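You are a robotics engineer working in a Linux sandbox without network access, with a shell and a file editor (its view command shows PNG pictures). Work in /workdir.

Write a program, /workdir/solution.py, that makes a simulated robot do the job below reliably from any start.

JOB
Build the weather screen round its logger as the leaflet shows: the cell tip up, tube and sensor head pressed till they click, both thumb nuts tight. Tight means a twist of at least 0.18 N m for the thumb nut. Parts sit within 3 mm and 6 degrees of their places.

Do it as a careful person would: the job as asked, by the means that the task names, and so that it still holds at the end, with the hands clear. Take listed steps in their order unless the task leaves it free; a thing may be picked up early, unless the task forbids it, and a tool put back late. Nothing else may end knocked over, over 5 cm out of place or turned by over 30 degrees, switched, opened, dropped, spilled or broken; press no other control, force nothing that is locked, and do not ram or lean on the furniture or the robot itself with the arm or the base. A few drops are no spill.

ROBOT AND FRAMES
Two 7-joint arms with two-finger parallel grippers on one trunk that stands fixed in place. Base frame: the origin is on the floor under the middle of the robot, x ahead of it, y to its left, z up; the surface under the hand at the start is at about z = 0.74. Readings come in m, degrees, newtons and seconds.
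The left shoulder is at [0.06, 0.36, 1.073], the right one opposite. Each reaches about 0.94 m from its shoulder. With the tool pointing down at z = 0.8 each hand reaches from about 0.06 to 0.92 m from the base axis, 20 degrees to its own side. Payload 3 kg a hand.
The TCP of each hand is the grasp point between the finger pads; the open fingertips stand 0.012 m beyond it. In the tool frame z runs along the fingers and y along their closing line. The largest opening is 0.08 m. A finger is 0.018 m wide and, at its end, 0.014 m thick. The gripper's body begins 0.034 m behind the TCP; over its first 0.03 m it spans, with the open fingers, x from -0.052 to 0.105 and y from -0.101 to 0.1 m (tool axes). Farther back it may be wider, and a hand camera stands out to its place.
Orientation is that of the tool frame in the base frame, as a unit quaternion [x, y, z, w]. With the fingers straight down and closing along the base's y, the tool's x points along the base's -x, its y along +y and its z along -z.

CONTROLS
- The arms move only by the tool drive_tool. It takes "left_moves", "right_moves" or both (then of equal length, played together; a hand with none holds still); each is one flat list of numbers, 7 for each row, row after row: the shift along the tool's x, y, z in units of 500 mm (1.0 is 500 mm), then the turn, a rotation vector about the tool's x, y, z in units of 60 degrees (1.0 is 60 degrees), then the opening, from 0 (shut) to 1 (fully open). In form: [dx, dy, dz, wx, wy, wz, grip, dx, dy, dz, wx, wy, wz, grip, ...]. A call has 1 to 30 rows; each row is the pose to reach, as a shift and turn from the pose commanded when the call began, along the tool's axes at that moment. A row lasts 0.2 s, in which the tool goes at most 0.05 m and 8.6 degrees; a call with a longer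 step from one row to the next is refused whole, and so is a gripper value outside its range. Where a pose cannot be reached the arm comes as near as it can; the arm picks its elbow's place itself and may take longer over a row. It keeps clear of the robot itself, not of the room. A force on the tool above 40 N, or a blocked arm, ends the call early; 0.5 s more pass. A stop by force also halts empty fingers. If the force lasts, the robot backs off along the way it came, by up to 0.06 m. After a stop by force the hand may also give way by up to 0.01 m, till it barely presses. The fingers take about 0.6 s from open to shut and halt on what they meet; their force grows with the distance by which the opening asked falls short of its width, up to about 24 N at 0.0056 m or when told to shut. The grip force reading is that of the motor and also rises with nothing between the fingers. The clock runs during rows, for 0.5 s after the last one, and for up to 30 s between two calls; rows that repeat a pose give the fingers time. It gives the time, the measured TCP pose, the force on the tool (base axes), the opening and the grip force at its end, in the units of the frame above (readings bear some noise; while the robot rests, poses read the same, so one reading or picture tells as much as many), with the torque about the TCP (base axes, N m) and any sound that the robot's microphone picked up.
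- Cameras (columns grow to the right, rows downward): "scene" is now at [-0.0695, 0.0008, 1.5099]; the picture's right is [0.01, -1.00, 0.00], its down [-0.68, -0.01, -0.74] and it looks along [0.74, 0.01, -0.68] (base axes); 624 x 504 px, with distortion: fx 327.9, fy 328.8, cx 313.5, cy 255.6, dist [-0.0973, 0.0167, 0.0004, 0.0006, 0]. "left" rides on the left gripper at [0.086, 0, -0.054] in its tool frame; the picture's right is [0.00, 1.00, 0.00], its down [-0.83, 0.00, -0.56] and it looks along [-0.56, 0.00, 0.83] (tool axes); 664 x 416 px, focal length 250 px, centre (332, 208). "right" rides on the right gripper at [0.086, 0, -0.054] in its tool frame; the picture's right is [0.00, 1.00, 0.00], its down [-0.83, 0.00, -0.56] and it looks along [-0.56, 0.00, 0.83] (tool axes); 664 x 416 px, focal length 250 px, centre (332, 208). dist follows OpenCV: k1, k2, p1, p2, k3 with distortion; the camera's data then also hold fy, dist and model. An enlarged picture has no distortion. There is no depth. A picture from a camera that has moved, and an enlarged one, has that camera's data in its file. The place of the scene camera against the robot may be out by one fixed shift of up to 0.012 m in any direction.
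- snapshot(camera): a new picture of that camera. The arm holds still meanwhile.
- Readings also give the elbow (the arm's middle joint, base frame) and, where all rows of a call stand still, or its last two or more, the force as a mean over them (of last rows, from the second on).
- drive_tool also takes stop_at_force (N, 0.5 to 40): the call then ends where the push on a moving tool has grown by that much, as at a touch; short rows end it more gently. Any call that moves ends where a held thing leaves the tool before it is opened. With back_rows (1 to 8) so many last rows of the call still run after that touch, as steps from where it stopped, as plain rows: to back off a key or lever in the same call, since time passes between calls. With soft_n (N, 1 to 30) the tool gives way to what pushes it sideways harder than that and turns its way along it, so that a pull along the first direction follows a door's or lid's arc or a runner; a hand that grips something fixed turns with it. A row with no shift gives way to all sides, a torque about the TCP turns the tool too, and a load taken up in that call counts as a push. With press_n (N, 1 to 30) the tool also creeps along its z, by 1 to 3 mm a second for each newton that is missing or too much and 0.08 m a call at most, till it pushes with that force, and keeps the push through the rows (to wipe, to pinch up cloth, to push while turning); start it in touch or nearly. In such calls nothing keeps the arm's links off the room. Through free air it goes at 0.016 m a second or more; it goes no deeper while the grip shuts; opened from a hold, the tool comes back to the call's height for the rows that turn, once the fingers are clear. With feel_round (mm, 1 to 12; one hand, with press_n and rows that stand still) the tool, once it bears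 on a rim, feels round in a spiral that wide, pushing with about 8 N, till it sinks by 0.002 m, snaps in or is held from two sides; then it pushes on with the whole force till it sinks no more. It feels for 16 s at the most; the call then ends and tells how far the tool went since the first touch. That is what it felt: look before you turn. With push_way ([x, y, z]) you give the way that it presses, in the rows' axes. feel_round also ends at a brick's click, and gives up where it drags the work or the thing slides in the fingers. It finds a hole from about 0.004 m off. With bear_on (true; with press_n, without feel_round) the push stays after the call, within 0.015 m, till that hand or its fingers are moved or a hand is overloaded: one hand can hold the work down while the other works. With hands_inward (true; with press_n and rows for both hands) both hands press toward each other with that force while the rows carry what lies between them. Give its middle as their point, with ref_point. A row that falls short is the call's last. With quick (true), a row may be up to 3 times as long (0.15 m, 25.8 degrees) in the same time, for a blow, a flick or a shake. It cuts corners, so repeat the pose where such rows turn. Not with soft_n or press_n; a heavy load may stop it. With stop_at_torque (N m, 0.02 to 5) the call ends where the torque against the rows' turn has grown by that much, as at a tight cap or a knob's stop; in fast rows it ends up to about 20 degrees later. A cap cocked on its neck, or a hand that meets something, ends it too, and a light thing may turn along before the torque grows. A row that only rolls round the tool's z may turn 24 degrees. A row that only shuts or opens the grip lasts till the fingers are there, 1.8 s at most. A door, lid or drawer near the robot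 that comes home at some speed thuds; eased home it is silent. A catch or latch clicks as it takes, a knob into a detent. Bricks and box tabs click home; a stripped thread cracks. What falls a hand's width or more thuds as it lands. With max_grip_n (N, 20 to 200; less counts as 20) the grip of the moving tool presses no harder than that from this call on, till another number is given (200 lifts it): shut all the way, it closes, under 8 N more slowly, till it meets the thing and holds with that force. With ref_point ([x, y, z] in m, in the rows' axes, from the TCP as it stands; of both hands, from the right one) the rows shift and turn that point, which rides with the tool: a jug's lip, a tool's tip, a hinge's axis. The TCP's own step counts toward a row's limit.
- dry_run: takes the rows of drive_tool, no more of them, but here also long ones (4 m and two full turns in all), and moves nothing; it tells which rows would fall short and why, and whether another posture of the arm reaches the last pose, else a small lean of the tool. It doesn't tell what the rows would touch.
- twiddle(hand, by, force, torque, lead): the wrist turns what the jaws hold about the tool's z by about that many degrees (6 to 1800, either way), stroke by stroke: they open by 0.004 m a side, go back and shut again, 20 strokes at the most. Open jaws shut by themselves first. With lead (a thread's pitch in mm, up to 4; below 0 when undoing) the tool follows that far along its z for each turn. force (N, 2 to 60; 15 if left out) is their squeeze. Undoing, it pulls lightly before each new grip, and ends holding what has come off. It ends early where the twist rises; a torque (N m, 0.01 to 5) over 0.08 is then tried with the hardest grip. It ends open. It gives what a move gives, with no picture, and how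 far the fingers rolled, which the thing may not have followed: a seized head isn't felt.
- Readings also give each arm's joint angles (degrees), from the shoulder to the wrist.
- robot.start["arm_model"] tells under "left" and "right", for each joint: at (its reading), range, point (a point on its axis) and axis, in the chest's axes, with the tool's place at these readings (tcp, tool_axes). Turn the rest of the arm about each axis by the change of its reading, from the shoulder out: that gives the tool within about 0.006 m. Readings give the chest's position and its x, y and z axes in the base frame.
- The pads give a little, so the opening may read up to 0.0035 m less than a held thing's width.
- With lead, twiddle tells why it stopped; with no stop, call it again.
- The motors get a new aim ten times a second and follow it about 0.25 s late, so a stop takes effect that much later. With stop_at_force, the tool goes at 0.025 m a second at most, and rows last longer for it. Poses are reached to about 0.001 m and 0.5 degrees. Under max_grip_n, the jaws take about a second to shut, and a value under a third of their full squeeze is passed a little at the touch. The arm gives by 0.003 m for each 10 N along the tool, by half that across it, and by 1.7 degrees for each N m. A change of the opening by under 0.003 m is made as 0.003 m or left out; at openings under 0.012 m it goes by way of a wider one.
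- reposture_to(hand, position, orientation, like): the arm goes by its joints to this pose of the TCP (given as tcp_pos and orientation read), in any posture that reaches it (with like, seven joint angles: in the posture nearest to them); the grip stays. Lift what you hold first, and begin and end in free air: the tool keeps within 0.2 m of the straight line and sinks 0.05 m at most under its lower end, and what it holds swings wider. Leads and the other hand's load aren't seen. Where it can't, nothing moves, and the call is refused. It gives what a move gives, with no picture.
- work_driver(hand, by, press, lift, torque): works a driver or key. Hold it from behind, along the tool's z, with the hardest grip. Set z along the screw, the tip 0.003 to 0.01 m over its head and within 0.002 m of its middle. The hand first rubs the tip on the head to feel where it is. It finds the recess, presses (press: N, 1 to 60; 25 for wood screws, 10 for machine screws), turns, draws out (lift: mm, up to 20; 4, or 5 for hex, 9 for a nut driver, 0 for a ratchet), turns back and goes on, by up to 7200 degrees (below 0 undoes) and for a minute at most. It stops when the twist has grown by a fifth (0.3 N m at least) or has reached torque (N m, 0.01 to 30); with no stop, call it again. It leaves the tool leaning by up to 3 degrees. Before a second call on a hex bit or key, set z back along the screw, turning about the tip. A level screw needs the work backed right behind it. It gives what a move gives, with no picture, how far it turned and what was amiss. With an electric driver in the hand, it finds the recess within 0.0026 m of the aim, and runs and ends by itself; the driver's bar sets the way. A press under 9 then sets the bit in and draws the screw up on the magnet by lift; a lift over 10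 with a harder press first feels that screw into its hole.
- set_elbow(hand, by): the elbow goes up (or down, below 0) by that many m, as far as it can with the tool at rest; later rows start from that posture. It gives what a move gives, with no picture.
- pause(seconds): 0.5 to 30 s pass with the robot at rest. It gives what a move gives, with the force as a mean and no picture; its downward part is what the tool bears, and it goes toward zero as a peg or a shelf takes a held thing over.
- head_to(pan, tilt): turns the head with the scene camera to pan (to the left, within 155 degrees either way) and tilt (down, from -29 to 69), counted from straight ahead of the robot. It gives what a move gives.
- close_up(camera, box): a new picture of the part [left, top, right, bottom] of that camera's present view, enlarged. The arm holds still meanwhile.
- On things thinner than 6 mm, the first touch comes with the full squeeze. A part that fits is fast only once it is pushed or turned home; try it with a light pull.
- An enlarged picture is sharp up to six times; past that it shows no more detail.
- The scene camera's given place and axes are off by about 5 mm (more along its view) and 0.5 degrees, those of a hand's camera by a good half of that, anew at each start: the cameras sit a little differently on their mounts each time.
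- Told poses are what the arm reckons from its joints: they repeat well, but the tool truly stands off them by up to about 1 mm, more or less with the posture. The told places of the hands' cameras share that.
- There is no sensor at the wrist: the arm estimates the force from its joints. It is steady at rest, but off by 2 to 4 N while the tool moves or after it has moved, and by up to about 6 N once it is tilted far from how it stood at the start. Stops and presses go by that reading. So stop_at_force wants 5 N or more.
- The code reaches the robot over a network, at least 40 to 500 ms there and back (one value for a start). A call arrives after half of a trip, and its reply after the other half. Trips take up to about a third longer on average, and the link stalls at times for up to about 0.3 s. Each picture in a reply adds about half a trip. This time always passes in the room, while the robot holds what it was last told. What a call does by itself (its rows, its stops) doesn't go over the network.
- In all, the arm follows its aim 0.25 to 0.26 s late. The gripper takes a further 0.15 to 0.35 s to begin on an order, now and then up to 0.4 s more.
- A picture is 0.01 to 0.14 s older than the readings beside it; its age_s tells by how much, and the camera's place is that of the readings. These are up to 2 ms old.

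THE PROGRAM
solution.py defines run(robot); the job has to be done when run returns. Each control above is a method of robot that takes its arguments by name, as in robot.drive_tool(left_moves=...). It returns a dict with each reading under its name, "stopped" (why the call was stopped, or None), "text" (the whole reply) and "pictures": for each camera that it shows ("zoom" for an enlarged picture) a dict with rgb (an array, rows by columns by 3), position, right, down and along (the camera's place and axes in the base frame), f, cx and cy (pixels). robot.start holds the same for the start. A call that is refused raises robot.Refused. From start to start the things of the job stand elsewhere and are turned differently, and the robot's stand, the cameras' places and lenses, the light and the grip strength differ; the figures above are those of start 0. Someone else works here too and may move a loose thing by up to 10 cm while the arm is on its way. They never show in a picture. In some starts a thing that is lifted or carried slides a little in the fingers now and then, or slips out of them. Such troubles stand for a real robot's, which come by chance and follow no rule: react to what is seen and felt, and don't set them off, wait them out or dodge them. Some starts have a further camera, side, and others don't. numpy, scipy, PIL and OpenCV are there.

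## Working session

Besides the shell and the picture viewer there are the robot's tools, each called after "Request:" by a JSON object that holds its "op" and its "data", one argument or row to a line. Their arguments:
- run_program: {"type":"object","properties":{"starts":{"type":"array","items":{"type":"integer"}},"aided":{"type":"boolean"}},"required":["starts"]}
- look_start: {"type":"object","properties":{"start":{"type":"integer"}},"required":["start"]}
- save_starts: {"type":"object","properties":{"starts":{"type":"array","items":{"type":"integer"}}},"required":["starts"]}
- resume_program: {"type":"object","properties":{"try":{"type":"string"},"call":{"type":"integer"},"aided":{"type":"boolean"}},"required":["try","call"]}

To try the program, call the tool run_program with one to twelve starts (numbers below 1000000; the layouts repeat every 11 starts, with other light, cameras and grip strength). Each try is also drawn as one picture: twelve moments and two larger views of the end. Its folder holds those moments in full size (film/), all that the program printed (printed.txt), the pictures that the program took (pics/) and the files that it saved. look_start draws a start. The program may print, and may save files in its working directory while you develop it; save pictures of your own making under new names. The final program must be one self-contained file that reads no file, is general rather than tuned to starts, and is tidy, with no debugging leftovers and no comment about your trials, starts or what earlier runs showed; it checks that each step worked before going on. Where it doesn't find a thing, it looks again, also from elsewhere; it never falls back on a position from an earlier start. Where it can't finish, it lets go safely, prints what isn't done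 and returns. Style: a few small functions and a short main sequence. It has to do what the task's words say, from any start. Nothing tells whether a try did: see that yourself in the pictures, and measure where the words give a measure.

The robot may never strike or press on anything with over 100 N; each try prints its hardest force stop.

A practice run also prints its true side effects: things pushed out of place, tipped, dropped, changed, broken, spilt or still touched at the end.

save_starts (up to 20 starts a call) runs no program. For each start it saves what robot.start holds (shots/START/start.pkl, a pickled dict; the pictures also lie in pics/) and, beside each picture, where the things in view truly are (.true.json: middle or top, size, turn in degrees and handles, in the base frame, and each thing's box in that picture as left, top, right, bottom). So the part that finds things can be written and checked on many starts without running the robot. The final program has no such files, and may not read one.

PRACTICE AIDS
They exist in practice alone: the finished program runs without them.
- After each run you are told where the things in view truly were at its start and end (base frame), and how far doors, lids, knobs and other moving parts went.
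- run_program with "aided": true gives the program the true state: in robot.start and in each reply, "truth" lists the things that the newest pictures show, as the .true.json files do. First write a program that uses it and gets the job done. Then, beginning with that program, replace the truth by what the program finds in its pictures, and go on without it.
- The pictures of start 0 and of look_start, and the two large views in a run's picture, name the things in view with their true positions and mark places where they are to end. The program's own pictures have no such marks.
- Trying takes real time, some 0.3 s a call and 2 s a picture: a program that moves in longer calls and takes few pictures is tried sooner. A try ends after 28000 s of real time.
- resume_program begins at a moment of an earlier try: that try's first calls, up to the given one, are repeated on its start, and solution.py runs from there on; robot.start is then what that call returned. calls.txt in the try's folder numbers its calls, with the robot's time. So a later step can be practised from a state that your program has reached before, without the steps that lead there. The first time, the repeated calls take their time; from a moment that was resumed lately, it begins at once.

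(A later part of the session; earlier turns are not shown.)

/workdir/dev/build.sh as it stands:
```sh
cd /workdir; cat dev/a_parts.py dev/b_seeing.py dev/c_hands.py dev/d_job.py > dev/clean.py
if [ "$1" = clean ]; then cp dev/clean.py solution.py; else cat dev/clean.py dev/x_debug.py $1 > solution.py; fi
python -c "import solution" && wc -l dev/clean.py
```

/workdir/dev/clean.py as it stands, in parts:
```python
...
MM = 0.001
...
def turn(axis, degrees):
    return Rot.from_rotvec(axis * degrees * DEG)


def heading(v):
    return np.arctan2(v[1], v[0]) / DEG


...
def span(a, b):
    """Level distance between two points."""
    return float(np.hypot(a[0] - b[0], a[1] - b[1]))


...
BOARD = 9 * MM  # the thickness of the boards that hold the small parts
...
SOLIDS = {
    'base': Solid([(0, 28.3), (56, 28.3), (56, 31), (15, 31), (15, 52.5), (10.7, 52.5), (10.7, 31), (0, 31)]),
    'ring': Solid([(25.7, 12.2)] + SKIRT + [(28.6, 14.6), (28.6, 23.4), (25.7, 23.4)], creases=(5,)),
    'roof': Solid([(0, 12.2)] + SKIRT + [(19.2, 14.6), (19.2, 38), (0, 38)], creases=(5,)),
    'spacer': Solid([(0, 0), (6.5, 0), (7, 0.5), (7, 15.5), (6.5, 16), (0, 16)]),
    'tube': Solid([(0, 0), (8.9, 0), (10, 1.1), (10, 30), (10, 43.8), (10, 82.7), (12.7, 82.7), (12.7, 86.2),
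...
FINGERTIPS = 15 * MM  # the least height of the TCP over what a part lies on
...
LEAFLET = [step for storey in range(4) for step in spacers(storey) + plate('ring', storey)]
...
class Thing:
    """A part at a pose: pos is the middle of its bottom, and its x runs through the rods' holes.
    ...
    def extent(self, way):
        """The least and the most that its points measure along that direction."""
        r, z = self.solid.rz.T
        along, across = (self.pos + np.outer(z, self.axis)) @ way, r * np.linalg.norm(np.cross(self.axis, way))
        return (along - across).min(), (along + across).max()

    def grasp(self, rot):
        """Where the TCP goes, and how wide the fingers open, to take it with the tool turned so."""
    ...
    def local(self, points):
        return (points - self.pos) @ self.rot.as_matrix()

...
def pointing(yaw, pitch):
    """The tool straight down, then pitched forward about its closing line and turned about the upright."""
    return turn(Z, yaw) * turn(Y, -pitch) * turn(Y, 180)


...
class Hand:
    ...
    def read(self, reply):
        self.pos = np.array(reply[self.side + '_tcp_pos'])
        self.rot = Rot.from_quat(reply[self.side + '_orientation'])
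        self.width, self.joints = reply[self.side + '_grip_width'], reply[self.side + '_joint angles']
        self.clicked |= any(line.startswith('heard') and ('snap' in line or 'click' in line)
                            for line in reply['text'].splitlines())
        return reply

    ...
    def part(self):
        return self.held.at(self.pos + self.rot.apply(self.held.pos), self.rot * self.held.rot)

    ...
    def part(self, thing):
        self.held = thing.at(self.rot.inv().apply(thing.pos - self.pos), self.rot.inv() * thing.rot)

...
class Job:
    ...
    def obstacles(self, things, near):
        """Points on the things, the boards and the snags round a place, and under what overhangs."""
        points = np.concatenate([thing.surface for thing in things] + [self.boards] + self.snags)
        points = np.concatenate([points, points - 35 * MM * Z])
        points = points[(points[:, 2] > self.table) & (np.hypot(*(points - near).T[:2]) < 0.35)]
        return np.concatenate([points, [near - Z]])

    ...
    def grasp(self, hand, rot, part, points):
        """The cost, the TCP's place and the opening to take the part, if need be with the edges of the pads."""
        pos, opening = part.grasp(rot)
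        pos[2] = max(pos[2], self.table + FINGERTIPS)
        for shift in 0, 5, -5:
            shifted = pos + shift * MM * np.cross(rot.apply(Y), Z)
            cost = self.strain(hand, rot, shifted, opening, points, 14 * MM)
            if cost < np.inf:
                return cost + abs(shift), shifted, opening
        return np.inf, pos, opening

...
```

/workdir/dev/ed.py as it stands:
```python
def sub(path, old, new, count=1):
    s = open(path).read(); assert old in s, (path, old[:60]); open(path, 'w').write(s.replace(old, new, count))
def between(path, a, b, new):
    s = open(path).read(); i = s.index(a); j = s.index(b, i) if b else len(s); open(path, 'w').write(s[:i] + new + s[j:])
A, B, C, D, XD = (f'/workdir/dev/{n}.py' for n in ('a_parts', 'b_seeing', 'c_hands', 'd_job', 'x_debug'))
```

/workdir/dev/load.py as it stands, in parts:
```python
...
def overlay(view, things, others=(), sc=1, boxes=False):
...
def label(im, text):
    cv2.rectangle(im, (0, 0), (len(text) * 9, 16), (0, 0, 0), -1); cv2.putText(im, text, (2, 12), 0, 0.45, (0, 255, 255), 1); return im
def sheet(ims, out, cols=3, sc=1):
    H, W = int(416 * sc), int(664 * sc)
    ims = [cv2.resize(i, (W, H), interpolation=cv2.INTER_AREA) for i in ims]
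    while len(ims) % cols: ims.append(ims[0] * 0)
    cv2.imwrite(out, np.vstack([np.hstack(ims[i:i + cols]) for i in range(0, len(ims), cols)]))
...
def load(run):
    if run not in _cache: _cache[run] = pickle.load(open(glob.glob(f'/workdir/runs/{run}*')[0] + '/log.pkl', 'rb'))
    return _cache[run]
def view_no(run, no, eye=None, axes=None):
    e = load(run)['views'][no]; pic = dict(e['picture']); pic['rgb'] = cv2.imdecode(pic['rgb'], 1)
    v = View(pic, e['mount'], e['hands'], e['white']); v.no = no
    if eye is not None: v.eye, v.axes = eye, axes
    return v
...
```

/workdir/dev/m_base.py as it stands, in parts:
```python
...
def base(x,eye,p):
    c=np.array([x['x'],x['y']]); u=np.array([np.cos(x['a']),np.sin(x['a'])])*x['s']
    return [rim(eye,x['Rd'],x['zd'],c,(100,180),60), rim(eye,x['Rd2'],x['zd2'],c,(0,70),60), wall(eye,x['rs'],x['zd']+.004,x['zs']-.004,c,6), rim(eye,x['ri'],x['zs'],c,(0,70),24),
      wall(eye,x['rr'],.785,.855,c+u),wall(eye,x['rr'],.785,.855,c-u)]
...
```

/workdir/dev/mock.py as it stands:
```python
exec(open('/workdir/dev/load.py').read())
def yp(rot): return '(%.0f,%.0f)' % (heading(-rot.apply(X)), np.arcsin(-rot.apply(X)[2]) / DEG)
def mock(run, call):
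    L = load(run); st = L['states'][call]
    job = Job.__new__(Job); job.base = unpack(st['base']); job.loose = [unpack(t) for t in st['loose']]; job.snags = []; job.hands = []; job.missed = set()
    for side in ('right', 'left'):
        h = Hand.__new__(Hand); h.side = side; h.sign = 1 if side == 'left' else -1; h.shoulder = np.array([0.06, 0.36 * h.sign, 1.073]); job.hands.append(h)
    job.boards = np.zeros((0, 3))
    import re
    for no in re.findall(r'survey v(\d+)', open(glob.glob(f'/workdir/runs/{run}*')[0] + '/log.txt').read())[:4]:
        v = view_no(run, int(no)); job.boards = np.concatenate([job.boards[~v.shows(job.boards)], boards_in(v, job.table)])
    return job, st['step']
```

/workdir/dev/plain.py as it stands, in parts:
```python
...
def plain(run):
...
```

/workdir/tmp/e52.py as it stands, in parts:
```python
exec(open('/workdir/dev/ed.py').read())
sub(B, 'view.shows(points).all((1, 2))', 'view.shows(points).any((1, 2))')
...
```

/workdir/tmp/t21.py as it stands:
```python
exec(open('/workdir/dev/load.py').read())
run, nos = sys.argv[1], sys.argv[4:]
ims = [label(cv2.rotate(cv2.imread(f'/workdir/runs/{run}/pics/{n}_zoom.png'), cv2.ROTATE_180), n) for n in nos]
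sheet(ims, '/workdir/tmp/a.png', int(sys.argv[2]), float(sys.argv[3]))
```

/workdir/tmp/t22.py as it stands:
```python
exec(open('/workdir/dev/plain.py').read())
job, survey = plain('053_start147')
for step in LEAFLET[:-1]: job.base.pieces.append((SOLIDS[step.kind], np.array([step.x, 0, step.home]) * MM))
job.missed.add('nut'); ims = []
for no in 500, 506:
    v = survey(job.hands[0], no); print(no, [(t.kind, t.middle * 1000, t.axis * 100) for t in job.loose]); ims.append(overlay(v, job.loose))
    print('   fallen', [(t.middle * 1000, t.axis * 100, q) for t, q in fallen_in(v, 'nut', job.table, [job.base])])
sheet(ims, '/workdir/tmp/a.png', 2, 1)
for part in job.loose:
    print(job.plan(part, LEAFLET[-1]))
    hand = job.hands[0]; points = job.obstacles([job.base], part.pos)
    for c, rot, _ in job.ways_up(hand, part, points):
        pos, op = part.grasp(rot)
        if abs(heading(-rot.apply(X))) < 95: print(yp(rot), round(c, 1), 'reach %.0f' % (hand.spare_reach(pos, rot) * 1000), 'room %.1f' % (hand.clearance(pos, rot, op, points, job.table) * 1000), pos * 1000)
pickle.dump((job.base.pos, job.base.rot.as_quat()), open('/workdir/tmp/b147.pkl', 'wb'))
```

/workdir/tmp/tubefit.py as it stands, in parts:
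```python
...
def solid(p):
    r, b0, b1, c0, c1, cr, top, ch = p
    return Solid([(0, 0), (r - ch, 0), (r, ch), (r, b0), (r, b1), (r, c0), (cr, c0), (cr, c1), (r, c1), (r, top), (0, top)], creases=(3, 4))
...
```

View /workdir/tmp/fin053.png

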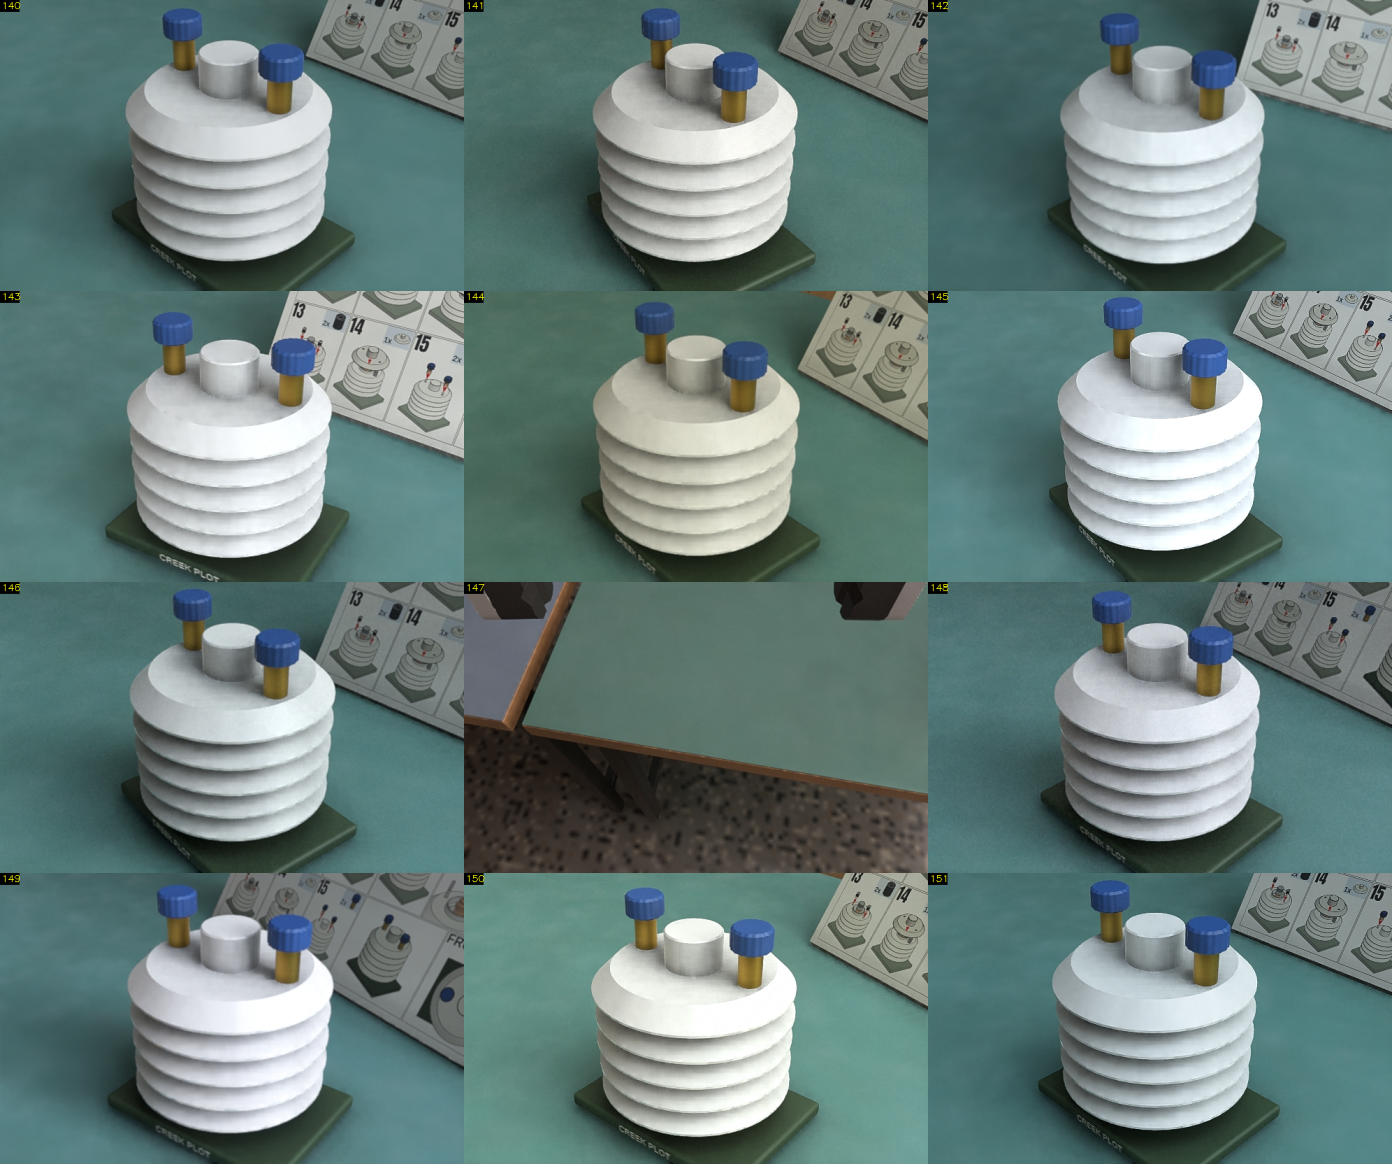

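```bash
cd /workdir; python tmp/t21.py 053_start146 5 0.48 304 316 319 322 335; cp tmp/a.png tmp/a1.png; python tmp/t21.py 053_start143 5 0.48 052 110 117 120 124; python -c "
import cv2, numpy as np
cv2.imwrite('/workdir/tmp/a.png', np.vstack([cv2.imread('/workdir/tmp/a1.png'), cv2.imread('/workdir/tmp/a.png')]))"; sed -n 268,290p runs/053_start146/calls.txt | tr '\n' ';'
```

```text
268 442.0 s drive_tool;269 443.7 s drive_tool;270 445.3 s drive_tool;271 448.4 s drive_tool;272 451.0 s drive_tool;273 453.5 s drive_tool;274 455.9 s drive_tool;275 456.1 s close_up;276 456.3 s close_up;277 459.7 s drive_tool;278 459.8 s close_up;279 473.1 s drive_tool;280 473.2 s close_up;281 489.4 s drive_tool;282 491.8 s drive_tool;283 492.0 s close_up;284 504.3 s drive_tool;285 504.5 s close_up;286 517.2 s drive_tool;287 517.4 s close_up;288 517.8 s close_up;289 520.2 s drive_tool;290 523.5 s drive_tool;
```

View /workdir/tmp/a.png

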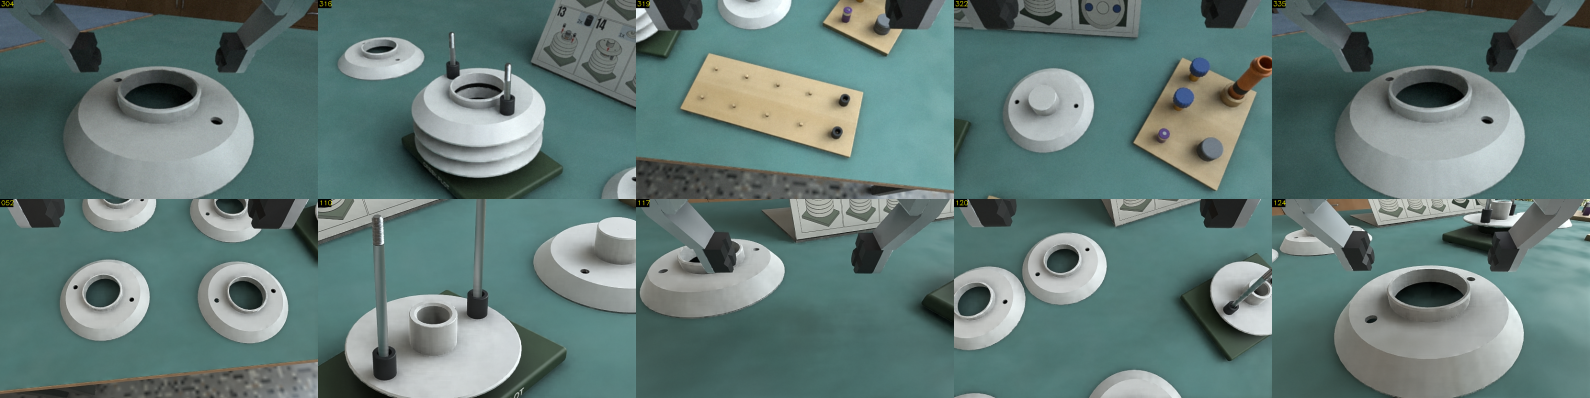

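```bash
cd /workdir; python - <<'E'
exec(open('/workdir/dev/ed.py').read())
sub(D, """        pos[2] = max(pos[2], self.table + FINGERTIPS)
""", """        on_board = part.extent(Z)[0] > self.table + 0.4 * BOARD
        pos[2] = max(pos[2], self.table + BOARD * on_board + FINGERTIPS)
""")
E
python tmp/t22.py 2>&1 | head -16
cat > tmp/t24.py <<'E'
exec(open('/workdir/dev/plain.py').read())
job, survey = plain('053_start147')
for step in LEAFLET[:7]: job.base.pieces.append((SOLIDS[step.kind], np.array([step.x, 0, step.home]) * MM))
for h, no in (0, 24), (0, 26), (1, 48), (1, 50): survey(job.hands[h], no)
for t in sorted([t for t in job.loose if t.kind == 'spacer'], key=lambda t: span(t.pos, job.base.pos))[:6] + sorted([t for t in job.loose if t.kind == 'ring'], key=lambda t: span(t.pos, job.base.pos))[:2]: job.loose.remove(t)
rng = np.random.default_rng(0); top = int(sys.argv[1])
def feasible(part):
    points = job.obstacles(job.loose + [job.base], part.pos)
    for hand in job.hands:
        for aside, back, pitch in itertools.product((0, 12, -12, 24, -24, 90, 78, 102), (0, 180), range(-42, top, 8)[::-1]):
            if job.grasp(hand, pointing(heading(part.axis) + aside + back, pitch), part, points)[0] < np.inf: return True
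    return False
for x in np.arange(1.06, 0.52, -0.03):
    row = ''
    for y in np.arange(0.3, -0.6, -0.03):
        p = np.array([x, y, job.table])
        if any(span(p, t.pos) < t.solid.radius + 0.009 for t in job.loose) or (abs(job.base.local(p)[:2]) < [0.083, 0.064]).all(): row += ' o'; continue
        board = cdist([p[:2]], job.boards[:, :2]).min() < 0.004; n = 0
        for yaw in 10, 55, 100, 145:
            rot = turn(Z, yaw) * turn(Y, 90); n += feasible(Thing('spacer', p + (0.007 + BOARD * board) * Z - rot.apply(0.008 * Z), rot))
        row += ' ' + ('.' if n == 4 else str(n))
    print('%.2f' % x, row, flush=True)
E
for w in 23 47; do (OMP_NUM_THREADS=1 python tmp/t24.py $w > tmp/t24_$w.txt 2>&1 &) ; done; sleep 400; cat tmp/t24_*.txt
```

```text
500 [('nut', array([ 817.8, -368.3,  755.4]), array([-90.4, -36.6,  22.1]))]
   fallen [(array([ 817.8, -368.3,  755.4]), array([-90.4, -36.6,  22.1]), np.float64(0.8939393939393939))]
506 [('nut', array([ 813.1, -367.8,  757.5]), array([-90.8, -36.4,  20.6]))]
   fallen [(array([ 813.1, -367.8,  757.5]), array([-90.8, -36.4,  20.6]), np.float64(0.9859154929577465))]
(<__main__.Hand object at 0x7fbb66f7b8c0>, Rotation.from_matrix(array([[-0.9, -0.4,  0.3],
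                            [-0.3,  0.9,  0.1],
                            [-0.4,  0. , -0.9]])), None)
(22,-42) inf reach -95 room -2.0 [ 804.7 -371.2  761.1]
(22,-34) inf reach -66 room -2.7 [ 804.7 -371.2  761.1]
(22,-26) inf reach -36 room -3.0 [ 804.7 -371.2  761.1]
(22,-18) inf reach -8 room -3.4 [ 804.7 -371.2  761.1]
(22,-10) -18.8 reach 20 room -2.7 [ 804.7 -371.2  761.1]
(22,-2) -22.5 reach 47 room -1.3 [ 804.7 -371.2  761.1]
(22,6) -24.4 reach 70 room -2.1 [ 804.7 -371.2  761.1]
(22,14) -25.5 reach 91 room -3.0 [ 804.7 -371.2  761.1]
(22,22) -26.2 reach 108 room -3.5 [ 804.7 -371.2  761.1]
1.06  0 0 0 0 0 0 0 0 0 0 0 0 0 0 0 0 0 0 0 0 0 0 0 0 0 0 0 0 0 0
1.03  0 0 0 0 0 0 0 0 0 0 0 0 0 0 0 0 0 0 0 0 0 0 0 0 0 0 0 0 0 0
1.00  0 0 0 0 0 0 0 0 0 0 0 0 0 0 0 0 0 0 0 0 0 0 0 0 0 0 0 0 0 0
0.97  0 0 0 0 0 0 0 0 0 0 0 0 0 0 0 0 0 0 0 0 0 0 0 0 0 0 0 0 0 0
0.94  o 0 0 0 0 0 0 0 0 0 0 0 0 0 0 0 0 0 0 0 0 0 0 0 0 0 0 0 0 0
0.91  o o 1 1 0 0 0 0 0 0 0 0 0 0 0 0 o o o 0 0 o 0 o o 0 0 0 0 0
0.88  o o 2 . . . . 0 0 0 0 0 0 0 0 o o o o o 0 o 0 0 0 0 . . . .
0.85  o o . . . . . 0 0 0 0 0 0 0 0 o o o o o . 2 o 0 . 0 . . . .
0.82  o . . . . . 3 2 2 0 0 0 0 0 2 o o o o o . . o 2 o . . . . .
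0.79  . . . . . . . 3 o o o o o 2 2 3 o o o . . 1 o 3 . . . . . .
0.76  . . . . . . . . o o o o o o . . . . . . . . . 0 3 . . . . .
0.73  . . . . . . . . o o o o o o . . . . . . . . . . . . . . . .
0.70  o . . . . . . . o o o o o o . . . . . . . o . o 3 . . . . .
0.67  o . . . . . . . . 0 0 0 1 . . 3 0 . . . . . 2 . 2 . . . . .
0.64  o . . . . . . . . . . . . . . . . . . . . o . o 2 . . . . .
0.61  . . . . . . . . . . . . . . . . . . . . . 1 2 3 . . . . . .
0.58  . . . . . . . . . . . . . . . . . . . . . . . . . . . . . .
0.55  . . . . . . . . . . . . . . . . . . . . . . . . . . . . . .
0.52  . . . . . . . . . . . . . . . . . . . . . . . . . . . . . .
1.06  0 0 0 0 0 0 0 0 0 0 0 0 0 0 0 0 0 0 0 0 0 0 0 0 0 0 0 0 0 0
1.03  0 0 0 0 0 0 0 0 0 0 0 0 0 0 0 0 0 0 0 0 0 0 0 0 0 0 0 0 0 0
1.00  0 0 0 0 0 0 0 0 0 0 0 0 0 0 0 0 0 0 0 0 0 0 0 0 0 0 0 0 0 0
0.97  0 0 0 0 0 0 0 0 0 0 0 0 0 0 0 0 0 0 0 0 0 0 0 0 0 0 0 0 0 0
0.94  o 0 0 0 0 0 0 0 0 0 0 0 0 0 0 0 0 0 0 0 0 0 0 0 0 0 0 0 0 0
0.91  o o 1 1 0 0 0 0 0 0 0 0 0 0 0 0 o o o 0 0 o 0 o o 0 0 0 0 0
0.88  o o 2 . . . . 0 0 0 0 0 0 0 0 o o o o o 0 o 0 0 0 0 . . . .
0.85  o o . . . . . 0 0 0 0 0 0 0 0 o o o o o . 2 o 0 . 0 . . . .
0.82  o . . . . . 3 2 2 0 0 0 0 0 2 o o o o o . . o 2 o . . . . .
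0.79  . . . . . . . 3 o o o o o 2 2 3 o o o . . 1 o 3 . . . . . .
0.76  . . . . . . . . o o o o o o . . . . . . . . . 0 3 . . . . .
0.73  . . . . . . . . o o o o o o . . . . . . . . . . . . . . . .
0.70  o . . . . . . . o o o o o o . . . . . . . o . o 3 . . . . .
0.67  o . . . . . . . . 0 0 0 1 . . 3 0 . . . . . 2 . 2 . . . . .
0.64  o . . . . . . . . . . . . . . . . . . . . o . o 2 . . . . .
0.61  . . . . . . . . . . . . . . . . . . . . . 1 2 3 . . . . . .
0.58  . . . . . . . . . . . . . . . . . . . . . . . . . . . . . .
0.55  . . . . . . . . . . . . . . . . . . . . . . . . . . . . . .
0.52  . . . . . . . . . . . . . . . . . . . . . . . . . . . . . .
```

```bash
cd /workdir; sh dev/build.sh
```

```text
1263 dev/clean.py
```

Request:
{"op": "run_program", "data": {
  "starts": [147]
}}

```text
start 147: the program ran to its end; ended at 1288 s after 582 calls; force stops 0; side effects: none; picture: runs/054_start147/film.png
truly, at the start (base frame, m): screen base middle [0.744, -0.013, 0.808], turned -79.0 degrees; louvre ring middle [0.648, 0.179, 0.752], turned -88.0 degrees; louvre ring middle [0.669, 0.364, 0.752], turned -122.0 degrees; louvre ring middle [0.835, 0.158, 0.752], turned -89.0 degrees; louvre ring middle [0.878, 0.33, 0.752], turned -103.0 degrees; screen roof middle [0.846, -0.205, 0.759], turned -105.0 degrees; spacer middle [0.625, -0.188, 0.757], turned -85.0 degrees; spacer middle [0.629, -0.238, 0.757], turned -85.0 degrees; spacer middle [0.634, -0.288, 0.757], turned -85.0 degrees; spacer middle [0.638, -0.338, 0.757], turned -85.0 degrees; spacer middle [0.643, -0.387, 0.757], turned -85.0 degrees; spacer middle [0.675, -0.184, 0.757], turned -85.0 degrees; spacer middle [0.679, -0.234, 0.757], turned -85.0 degrees; spacer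 middle [0.684, -0.283, 0.757], turned -85.0 degrees; spacer middle [0.688, -0.333, 0.757], turned -85.0 degrees; spacer middle [0.693, -0.383, 0.757], turned -85.0 degrees
truly, at the end (base frame, m): screen base middle [0.744, -0.012, 0.808], turned -79.0 degrees; louvre ring middle [0.744, -0.012, 0.805], turned -79.0 degrees; louvre ring middle [0.744, -0.012, 0.842], turned -79.0 degrees; louvre ring middle [0.744, -0.012, 0.787], turned -79.0 degrees; louvre ring middle [0.744, -0.012, 0.824], turned -79.0 degrees; screen roof middle [0.743, -0.012, 0.868], turned -80.0 degrees; spacer middle [0.752, -0.055, 0.779], turned -76.0 degrees; spacer middle [0.752, -0.054, 0.797], turned -82.0 degrees; spacer middle [0.752, -0.055, 0.816], turned -76.0 degrees; spacer middle [0.752, -0.055, 0.834], turned -76.0 degrees; spacer middle [0.751, -0.054, 0.853], turned -75.0 degrees; spacer middle [0.735, 0.03, 0.779], turned -76.0 degrees; spacer middle [0.736, 0.03, 0.797], turned -78.0 degrees; spacer middle [0.735, 0.029, 0.816], turned -78.0 degrees; spacer middle [0.736, 0.03, 0.834], turned -76.0 degrees; spacer middle [0.735, 0.029, 0.853], turned -78.0 degrees
The weather screen is built.
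cpu 134 ['SETBACK the ring slipped out of the fingers call 211', 'SETBACK the fingers did not close on the tube call 319', 'SETBACK the nut slipped out of the fingers call 470']
```

```bash
cd /workdir; grep -n -B12 -A3 "SETBACK" runs/054_start147/log.txt | cut -c1-190; grep -A40 "SETBACK the nut" runs/054_start147/log.txt | grep -v "align\|locate" | cut -c1-200
```

```text
172- 301.9   fit109 v[45] align q=0.88 spacer [751.  -54.  889.7] tilt [-0.7 -0.2] yaw 10.8
173- 301.9   sight: shift [0.8 1.3 0.8] in base [ 42.1   0.8 149.4] dyaw 90.0 w 12.5
174- 305.7   lower 9.0 -> 8.8
175- 308.9   lower 35.2 -> 35.0
176- 311.1   fit110 v[46] align q=0.52 base [743.4 -12.7 740.7] tilt [0. 0.] yaw -79.1
177- 311.1   fit111 v[46] is_home q=0.93 spacer [751.6 -54.9 808.3] tilt [-0.2  0. ] yaw -79.1
178- 311.1   height 0.5 True
179- 311.1 STEP 8 Step(kind='ring', x=0, mouth=124.3, leave=85.5, home=71.6) call 200 q3 [0, -40]
180- 311.1  plan ring [878.4 330.  740.8] tilt [0. 0.] yaw 76.5 ('left', '(24,15)', '(48,15)')
181- 322.0   fit112 v[47] standing q=0.75 ring [875.4 329.  741.3] tilt [0. 0.] yaw 76.5
182- 325.5   lower 15.0 -> 14.9
183- 331.9    #211 left [808.6 154.7 925.1] w 0.0 F [-0.4, -0.5, 0.7] ['heard: thud', 'stopped in row 5 (left hand): the held thing left the tool; the commanded pose is now the measured one'
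184: 331.9 SETBACK the ring slipped out of the fingers call 211
185- 337.7   wound left [ 66.7 -14.5 -63.9 133.5 -16.2  54.   13.1]
186- 340.0   unwound left [ 14.9  -6.6 -13.6 134.1  -1.9  52.    2.3]
187- 344.9   fit113 v[48, 49] locate q=0.60 base [743.4 -13.  740.2] tilt [0. 0.] yaw -79.1
--
275- 525.5   fit170 v[69] align q=0.74 ring [744.1 -13.6 889.5] tilt [ 0.  -0.2] yaw 101.0
276- 525.5   fit171 v[70] align q=0.47 ring [743.4 -13.5 889.1] tilt [ 0.  -0.2] yaw 101.0
277- 525.5   sight: shift [ 0.3 -1.5  0.6] in base [  1.3  -0.3 149.5] dyaw 0.9 w 55.5
278- 531.4   lower 9.1 -> 9.0
279- 534.2   lower 29.5 -> 27.8
280- 536.4   fit172 v[71] align q=0.49 base [743.5 -12.7 740.6] tilt [0. 0.] yaw -79.2
281- 536.4   fit173 v[71] is_home q=0.73 ring [743.8 -12.5 829.7] tilt [-0.1  0.1] yaw -79.2
282- 536.4   height -0.4 True
283- 536.4 STEP 12 Step(kind='tube', x=0, mouth=52.5, leave=31, home=31) call 310 q3 [22, -28]
284- 536.4  plan tube [ 903.8 -400.1  748.9] tilt [-0.1 -0.2] yaw -0.0 ('right', '(-0,25)', '(11,25)')
285- 546.1   fit174 v[72] standing q=0.78 tube [ 902.5 -399.6  748.1] tilt [0. 0.] yaw -0.0
286- 549.4   lower 13.1 -> 13.4
287: 552.0 SETBACK the fingers did not close on the tube call 319
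288- 564.4   fit175 v[73, 74] locate q=0.62 base [743.9 -12.3 740.2] tilt [0. 0.] yaw -79.2
289- 564.4   fit176 v[73] align q=0.68 base [743.8 -12.2 740.2] tilt [0. 0.] yaw -79.2
290- 564.4   fit177 v[74] align q=0.65 base [744.  -12.3 740.4] tilt [0. 0.] yaw -79.2
--
441- 779.7   fit279 v[107] align q=0.85 roof [742.5 -11.2 888. ] tilt [-0.1 -0.1] yaw 101.0
442- 779.7   sight: shift [-0.1  0.3 -0.7] in base [ -0.5   0.1 147.8] dyaw 0.7 w 37.6
443- 784.6   lower 8.8 -> 8.6
444- 786.2   lower 11.3 -> 11.2
445- 788.9   fit280 v[108] align q=0.59 base [743.9 -12.4 740.3] tilt [0. 0.] yaw -79.1
446- 788.9   fit281 v[108] is_home q=0.83 roof [743.6 -12.9 848.5] tilt [-0.2  0.4] yaw -79.1
447- 788.9   height 0.1 True
448- 788.9 STEP 18 Step(kind='nut', x=-43, mouth=136.5, leave=129, home=129) call 462 q3 [-26, -34]
449- 788.9  plan nut [ 843.9 -358.2  747.7] tilt [0. 0.] yaw 0.0 ('right', '(-0,15)', '(11,15)')
450- 797.6   fit282 v[109] standing q=0.88 nut [ 843.9 -360.2  747.9] tilt [0. 0.] yaw 0.0
451- 801.2   lower 19.4 -> 18.8
452- 803.7    #470 right [ 843.4 -359.5  815.8] w 0.0 F [-0.2, -1.7, -1.4] ['stopped in row 4 (right hand): the held thing left the tool; the commanded pose is now the measured one']
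453: 803.7 SETBACK the nut slipped out of the fingers call 470
454- 814.8   fit283 v[110, 111] locate q=0.61 base [743.7 -12.  740.2] tilt [0. 0.] yaw -79.1
455- 814.8   fit284 v[110] align q=0.69 base [743.6 -11.8 740.3] tilt [0. 0.] yaw -79.1
456- 814.8   fit285 v[111] align q=0.75 base [743.5 -12.3 740.3] tilt [0. 0.] yaw -79.1
 803.7 SETBACK the nut slipped out of the fingers call 470
 819.3 survey v112 right (0.66, 0.3) nut(896,-341,748)
 824.2 survey v113 right (0.87, 0.3) nut(844,-361,748) nut(897,-345,748)
 833.0 survey v114 left (0.66, 0.3) nut(844,-361,748) nut(897,-345,748)
 836.9 survey v115 left (0.87, 0.3) nut(844,-361,748) nut(897,-345,748)
 841.4   fit288 v[116] is_home q=0.06 nut [736.1  29.9 869.4] tilt [-0.3  0.3] yaw -79.3
 841.4   fit290 v[117] is_home q=0.08 nut [736.5  30.9 868.3] tilt [-0.5 -0.3] yaw -79.3
 841.4   height -1.0 False
 841.4 STEP 18 Step(kind='nut', x=-43, mouth=136.5, leave=129, home=129) call 489 q3 [-12, -16]
 841.4  plan nut [ 844.5 -360.8  747.7] tilt [0. 0.] yaw 0.0 ('right', '(-0,15)', '(11,15)')
 849.7   fit291 v[118] standing q=0.84 nut [ 844.2 -360.2  747.8] tilt [0. 0.] yaw 0.0
 853.3   lower 19.5 -> 19.5
 862.0   fit292 v[119] in_fingers q=0.93 nut [736.2  30.5 889.3] tilt [-0.7  0.2] yaw 10.8
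 862.0   fit293 v[119] in_fingers q=0.95 nut [736.2  30.5 889.3] tilt [-0.7  0.2] yaw 10.8
 862.0   fit294 v[119] in_fingers q=0.94 nut [736.1  30.4 889.4] tilt [-0.8  0.3] yaw 10.8
 862.0   fit295 v[119] in_fingers q=0.95 nut [736.1  30.4 889.4] tilt [-0.8  0.2] yaw 10.8
 862.0   sight: shift [0.3 0.8 2.3] in base [-43.8   1.2 150.6] dyaw -89.9 w 23.9
 864.2   fit302 v[121] in_fingers q=0.95 nut [735.3  30.2 887. ] tilt [ 0.  -0.3] yaw 10.8
 864.2   fit303 v[121] in_fingers q=0.96 nut [735.4  30.2 886.9] tilt [-0.1 -0.1] yaw 10.8
 864.2   fit304 v[121] in_fingers q=0.92 nut [735.4  30.2 887. ] tilt [-0.  -0.2] yaw 10.8
 864.2   fit305 v[121] in_fingers q=0.93 nut [735.4  30.2 887. ] tilt [-0.1 -0.1] yaw 10.8
 864.2   sight: shift [-0.1 -0.1 -0.2] in base [-43.6   0.3 148.1] dyaw -89.9 w 23.9
 868.6   lower 9.0 -> 9.1
```

```bash
cd /workdir; sed -n 288,325p runs/054_start147/log.txt | grep -v "align\|locate" | cut -c1-200; grep -n "^31[0-9] \|^32[0-9] " runs/054_start147/calls.txt | tr '\n' ';'; grep -h "did not close" runs/*/log.txt | wc -l; grep -H "did not close" runs/0[45]*/log.txt | cut -c1-140; cat > tmp/t25.py <<'E'
exec(open('/workdir/dev/load.py').read())
run = sys.argv[1]
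sheet([label(overlay(view_no(run, int(n)), []), n) for n in sys.argv[4:]], '/workdir/tmp/a.png', int(sys.argv[2]), float(sys.argv[3]))
E
python tmp/t25.py 054 4 0.6 72 74 76 81
```

```text
 568.2 survey v75 right (0.66, 0.3) nut(839,-355,748) nut(892,-341,748) roof(846,-205,739) spacer(643,-388,748) spacer(693,-383,748) head(823,-426,749) cell(793,-373,748)
 573.3 survey v76 right (0.87, 0.3) spacer(643,-388,748) spacer(693,-383,748) head(822,-425,749) nut(844,-358,748) nut(896,-341,748) roof(846,-205,739) cell(791,-373,748) tube(914,-401,750)
 593.1 survey v77 left (0.66, 0.3) spacer(643,-388,748) spacer(693,-383,748) head(822,-425,749) nut(844,-358,748) nut(896,-341,748) roof(846,-205,739) cell(791,-373,748) tube(914,-401,750)
 596.7 survey v78 left (0.87, 0.3) spacer(643,-388,748) spacer(693,-383,748) head(822,-425,749) nut(844,-358,748) nut(896,-341,748) roof(846,-205,739) cell(791,-373,748) tube(914,-401,750)
 601.0   fit180 v[79] is_home q=0.18 tube [743.5 -11.2 772.5] tilt [ 0.5 -0.4] yaw -79.0
 601.0   fit182 v[80] is_home q=0.16 tube [743.6 -11.8 772.6] tilt [-0.  -0.1] yaw -79.0
 601.0   height 1.3 False
 601.0 STEP 12 Step(kind='tube', x=0, mouth=52.5, leave=31, home=31) call 339 q3 [-2, -28]
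 601.0  plan tube [ 914.5 -401.2  749.6] tilt [4.5 1.3] yaw -0.1 ('right', '(1,25)', '(11,30)')
 608.3   fit183 v[81] standing q=0.62 tube [ 912.4 -399.6  749.4] tilt [ 5.7 -0.3] yaw 0.0
 608.3   fit184 v[81] lying q=0.75 tube [ 909.  -399.3  749.6] tilt [ 9.5 -0.6] yaw 1.9 [ 0.2 -0.   1. ]
 612.8   lower 14.6 -> 14.5
 621.2   fit185 v[82] in_fingers q=0.94 tube [745.  -16.4 888.6] tilt [-2.   1.9] yaw 13.1
 621.2   fit186 v[82] in_fingers q=0.49 tube [777.8  -6.6 894.9] tilt [-20.7  -3.7] yaw 13.8
 621.2   fit187 v[82] in_fingers q=0.94 tube [745.  -16.4 888.7] tilt [-2.1  2. ] yaw 13.1
 621.2   fit188 v[82] in_fingers q=0.50 tube [773.5  -7.9 894.4] tilt [-19.3  -3.2] yaw 13.7
 621.2   sight: shift [ 2.3 -3.4  2. ] in base [  3.9   1.9 150.1] dyaw -87.9 w 18.7
 626.8   lower 8.7 -> 8.6
 628.8   lower 16.6 -> 14.6
 632.2    #356 right [745.1 -12.4 871.8] w 18.7 F [-8.8, -5.9, 27.8] ['heard: snap']
 632.2   press 28 {} [ 0.2 -0.3 -1.8]
 636.6   fit196 v[84] is_home q=0.66 tube [743.  -12.6 771.2] tilt [ 0.2 -0.2] yaw -79.1
 636.6   height -0.0 True
 636.6 STEP 13 Step(kind='cell', x=0, mouth=125, leave=111, home=111) call 360 q3 [-22, -19]
 636.6  plan cell [ 791.4 -373.2  748.3] tilt [0. 0.] yaw 0.0 ('right', '(-8,10)', '(11,10)')
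310:310 536.5 s close_up;311:311 538.1 s drive_tool;312:312 541.1 s drive_tool;313:313 544.1 s drive_tool;314:314 546.1 s drive_tool;315:315 546.2 s close_up;316:316 547.5 s drive_tool;317:317 549.4 s drive_tool;318:318 550.6 s drive_tool;319:319 552.0 s drive_tool;320:320 553.4 s drive_tool;321:321 556.2 s drive_tool;322:322 557.4 s drive_tool;323:323 559.6 s drive_tool;324:324 562.0 s drive_tool;325:325 564.4 s drive_tool;326:326 564.5 s close_up;327:327 564.7 s close_up;328:328 568.2 s drive_tool;329:329 568.2 s close_up;6
runs/048_start98/log.txt: 510.4 SETBACK the fingers did not close on the tube call 312
runs/054_start147/log.txt: 552.0 SETBACK the fingers did not close on the tube call 319
```

View /workdir/tmp/a.png

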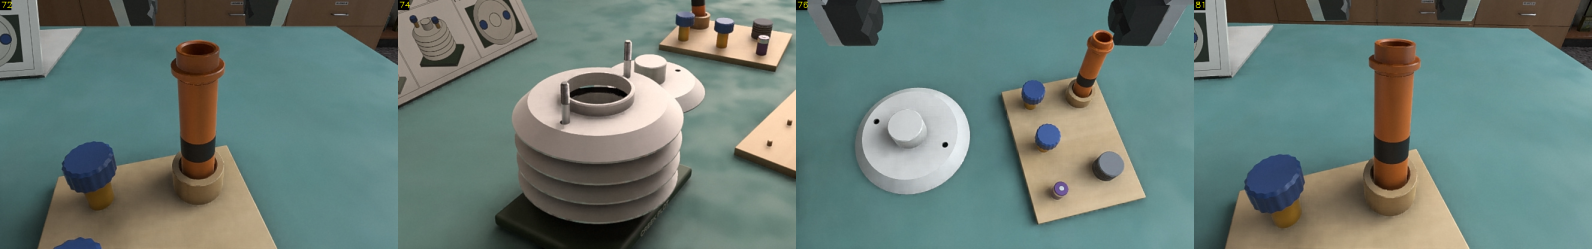

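```bash
cd /workdir; cat > solution.py <<'E'
def run(robot):
    s = robot.start
    print({k: s[k] for k in s if k.startswith('right_')})
    robot.close_up(camera='right', box=[232, 240, 432, 365])
E
grep -B4 "did not close" runs/048_start98/log.txt | cut -c1-160; grep -h -A3 "STEP 12" runs/05[02]_*/log.txt | grep -v STEP | sed 's/.*plan tube.*(.right., //; s/.*standing q=/q/; s/tilt.*//; s/.*lower/lower/' | paste - - - | cut -c1-150
```

```text
 494.1 STEP 12 Step(kind='tube', x=0, mouth=52.5, leave=31, home=31) call 303 q3 [-21, -31]
 494.1  plan tube [ 897.2 -429.5  746.1] tilt [-0.1 -0.3] yaw -0.0 ('right', '(-0,15)', '(-2,15)')
 504.4   fit246 v[79] standing q=0.79 tube [ 896.7 -430.   746.6] tilt [0.5 0.2] yaw -0.0
 507.8   lower 11.9 -> 11.4
 510.4 SETBACK the fingers did not close on the tube call 312
'(-0,40)', '(11,40)')	q0.70 tube [ 950.2 -392.5  748. ] 	lower 13.7 -> 13.6
--	'(-0,15)', '(6,15)')	 466.3   wound left [ 68.9 -12.7 -47.6 142.8  -5.5  24.9 -15. ]
 468.1   unwound left [ 37.6  -9.  -15.5 142.7   9.7  25.2 -25.9]	--	'(-0,15)', '(1,15)')
q0.81 tube [ 871.3 -450.5  748.8] 	lower 13.2 -> 13.1	--
'(-0,15)', '(-12,15)')	q0.82 tube [ 889.4 -443.7  749.3] 	lower 12.2 -> 12.1
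--	'(-0,15)', '(-2,15)')	q0.81 tube [ 895.7 -427.9  749.2] 
lower 11.7 -> 12.0	--	'(-0,15)', '(16,15)')
 535.9   wound left [ 135.7   18.1 -108.4  138.1   37.6   30.5  -32.3]	 540.7   unwound left [  2.1  -6.8  25.1 140.1  10.8  24.8 -13.2]	--
'(-0,15)', '(-4,15)')	q0.76 tube [ 864.3 -454.3  749.3] 	lower 11.9 -> 12.4
--	'(-0,15)', '(-8,15)')	q0.80 tube [ 892.2 -401.9  749.3] 
lower 12.2 -> 12.3	--	'(-0,15)', '(-7,15)')
q0.78 tube [ 879.  -469.6  748.7] 	lower 12.0 -> 11.7	--
'(-0,25)', '(11,25)')	q0.77 tube [ 902.9 -399.2  750. ] 	lower 11.4 -> 10.9
--	'(-0,15)', '(1,15)')	q0.84 tube [ 887.3 -427.9  749.8] 
lower 12.0 -> 12.4	--	'(-0,40)', '(12,40)')
q0.73 tube [ 951.2 -393.   749. ] 	lower 12.0 -> 11.4	--
'(-0,15)', '(16,15)')	 485.0   wound left [ 135.8   17.  -108.5  138.2   36.    29.6  -31.3]	 489.9   unwound left [  3.5  -6.4  23.5 140.   10.7  24.
--	'(-0,15)', '(1,15)')	q0.79 tube [ 872.3 -449.1  748.1] 
lower 11.7 -> 11.2	--	'(-0,15)', '(-12,15)')
q0.80 tube [ 888.7 -442.6  749.3] 	lower 12.3 -> 12.3	--
'(-0,15)', '(-2,15)')	q0.79 tube [ 895.1 -427.9  749.7] 	lower 12.9 -> 12.5
--	'(-0,15)', '(16,15)')	 509.2   wound left [ 136.3   17.6 -108.8  138.4   36.9   29.6  -31.8]
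 514.2   unwound left [  3.5  -6.8  23.7 140.4  11.3  24.3 -13.8]	--	'(-0,15)', '(-4,15)')
q0.83 tube [ 863.2 -452.8  749.8] 	lower 13.1 -> 13.5	--
'(-0,15)', '(-8,15)')	q0.76 tube [ 892.4 -402.3  749.1] 	lower 13.1 -> 13.5
--	'(-0,15)', '(-6,15)')	q0.79 tube [ 879.1 -470.   749.2] 
lower 13.4 -> 13.1	--	'(-0,25)', '(11,25)')
q0.79 tube [ 903.  -400.7  749.6] 	lower 13.2 -> 13.2	--
'(-0,15)', '(1,15)')	q0.78 tube [ 887.9 -427.6  749.7] 	lower 12.5 -> 12.2
--	'(-0,40)', '(11,40)')	q0.79 tube [ 950.3 -393.1  749.5] 
lower 12.1 -> 12.3	--	'(-0,15)', '(6,15)')
 448.0   wound left [ 66.7 -12.2 -45.5 142.8  -4.3  24.9 -15.6]	 449.7   unwound left [ 35.5  -8.9 -13.5 142.6  10.1  25.4 -26.1]	
```

Request:
{"op": "resume_program", "data": {
  "try": "054_start147",
  "call": 318
}}

```text
start 147: the program ran to its end; ended at 551 s after 1 calls; force stops 0; side effects: none; picture: runs/055_start147/film.png
truly, at the start (base frame, m): screen base middle [0.744, -0.013, 0.808], turned -79.0 degrees; louvre ring middle [0.648, 0.179, 0.752], turned -88.0 degrees; louvre ring middle [0.669, 0.364, 0.752], turned -122.0 degrees; louvre ring middle [0.835, 0.158, 0.752], turned -89.0 degrees; louvre ring middle [0.878, 0.33, 0.752], turned -103.0 degrees; screen roof middle [0.846, -0.205, 0.759], turned -105.0 degrees; spacer middle [0.625, -0.188, 0.757], turned -85.0 degrees; spacer middle [0.629, -0.238, 0.757], turned -85.0 degrees; spacer middle [0.634, -0.288, 0.757], turned -85.0 degrees; spacer middle [0.638, -0.338, 0.757], turned -85.0 degrees; spacer middle [0.643, -0.387, 0.757], turned -85.0 degrees; spacer middle [0.675, -0.184, 0.757], turned -85.0 degrees; spacer middle [0.679, -0.234, 0.757], turned -85.0 degrees; spacer middle [0.684,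 -0.283, 0.757], turned -85.0 degrees; spacer middle [0.688, -0.333, 0.757], turned -85.0 degrees; spacer middle [0.693, -0.383, 0.757], turned -85.0 degrees
truly, at the end (base frame, m): screen base middle [0.744, -0.013, 0.808], turned -79.0 degrees; louvre ring middle [0.744, -0.012, 0.805], turned -79.0 degrees; louvre ring middle [0.744, -0.012, 0.842], turned -79.0 degrees; louvre ring middle [0.744, -0.012, 0.787], turned -79.0 degrees; louvre ring middle [0.744, -0.012, 0.823], turned -79.0 degrees; screen roof middle [0.846, -0.205, 0.759], turned -105.0 degrees; spacer middle [0.752, -0.055, 0.779], turned -76.0 degrees; spacer middle [0.752, -0.055, 0.797], turned -82.0 degrees; spacer middle [0.752, -0.055, 0.816], turned -76.0 degrees; spacer middle [0.752, -0.055, 0.834], turned -76.0 degrees; spacer middle [0.643, -0.387, 0.757], turned -85.0 degrees; spacer middle [0.735, 0.03, 0.779], turned -76.0 degrees; spacer middle [0.736, 0.03, 0.797], turned -78.0 degrees; spacer middle [0.736, 0.029, 0.816], turned -78.0 degrees; spacer middle [0.736, 0.03, 0.834], turned -76.0 degrees; spacer middle [0.693, -0.383, 0.757], turned -85.0 degrees
{'right_tcp_pos': [0.9025, -0.3992, 0.8493], 'right_orientation': [0.001, 0.976, 0.0, 0.216], 'right_ft_force': [1.3, -2.1, -0.8], 'right_mean force': [0.8, -1.64, -0.71], 'right_ft_torque': [0.25, 0.09, 0.03], 'right_grip_width': 0.0, 'right_grasp_force': 21.6, 'right_joint angles': [1.4, 61.0, -6.2, 64.5, 11.1, 30.1, -8.7], 'right_elbow': [0.3758, -0.3607, 1.155]}
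```

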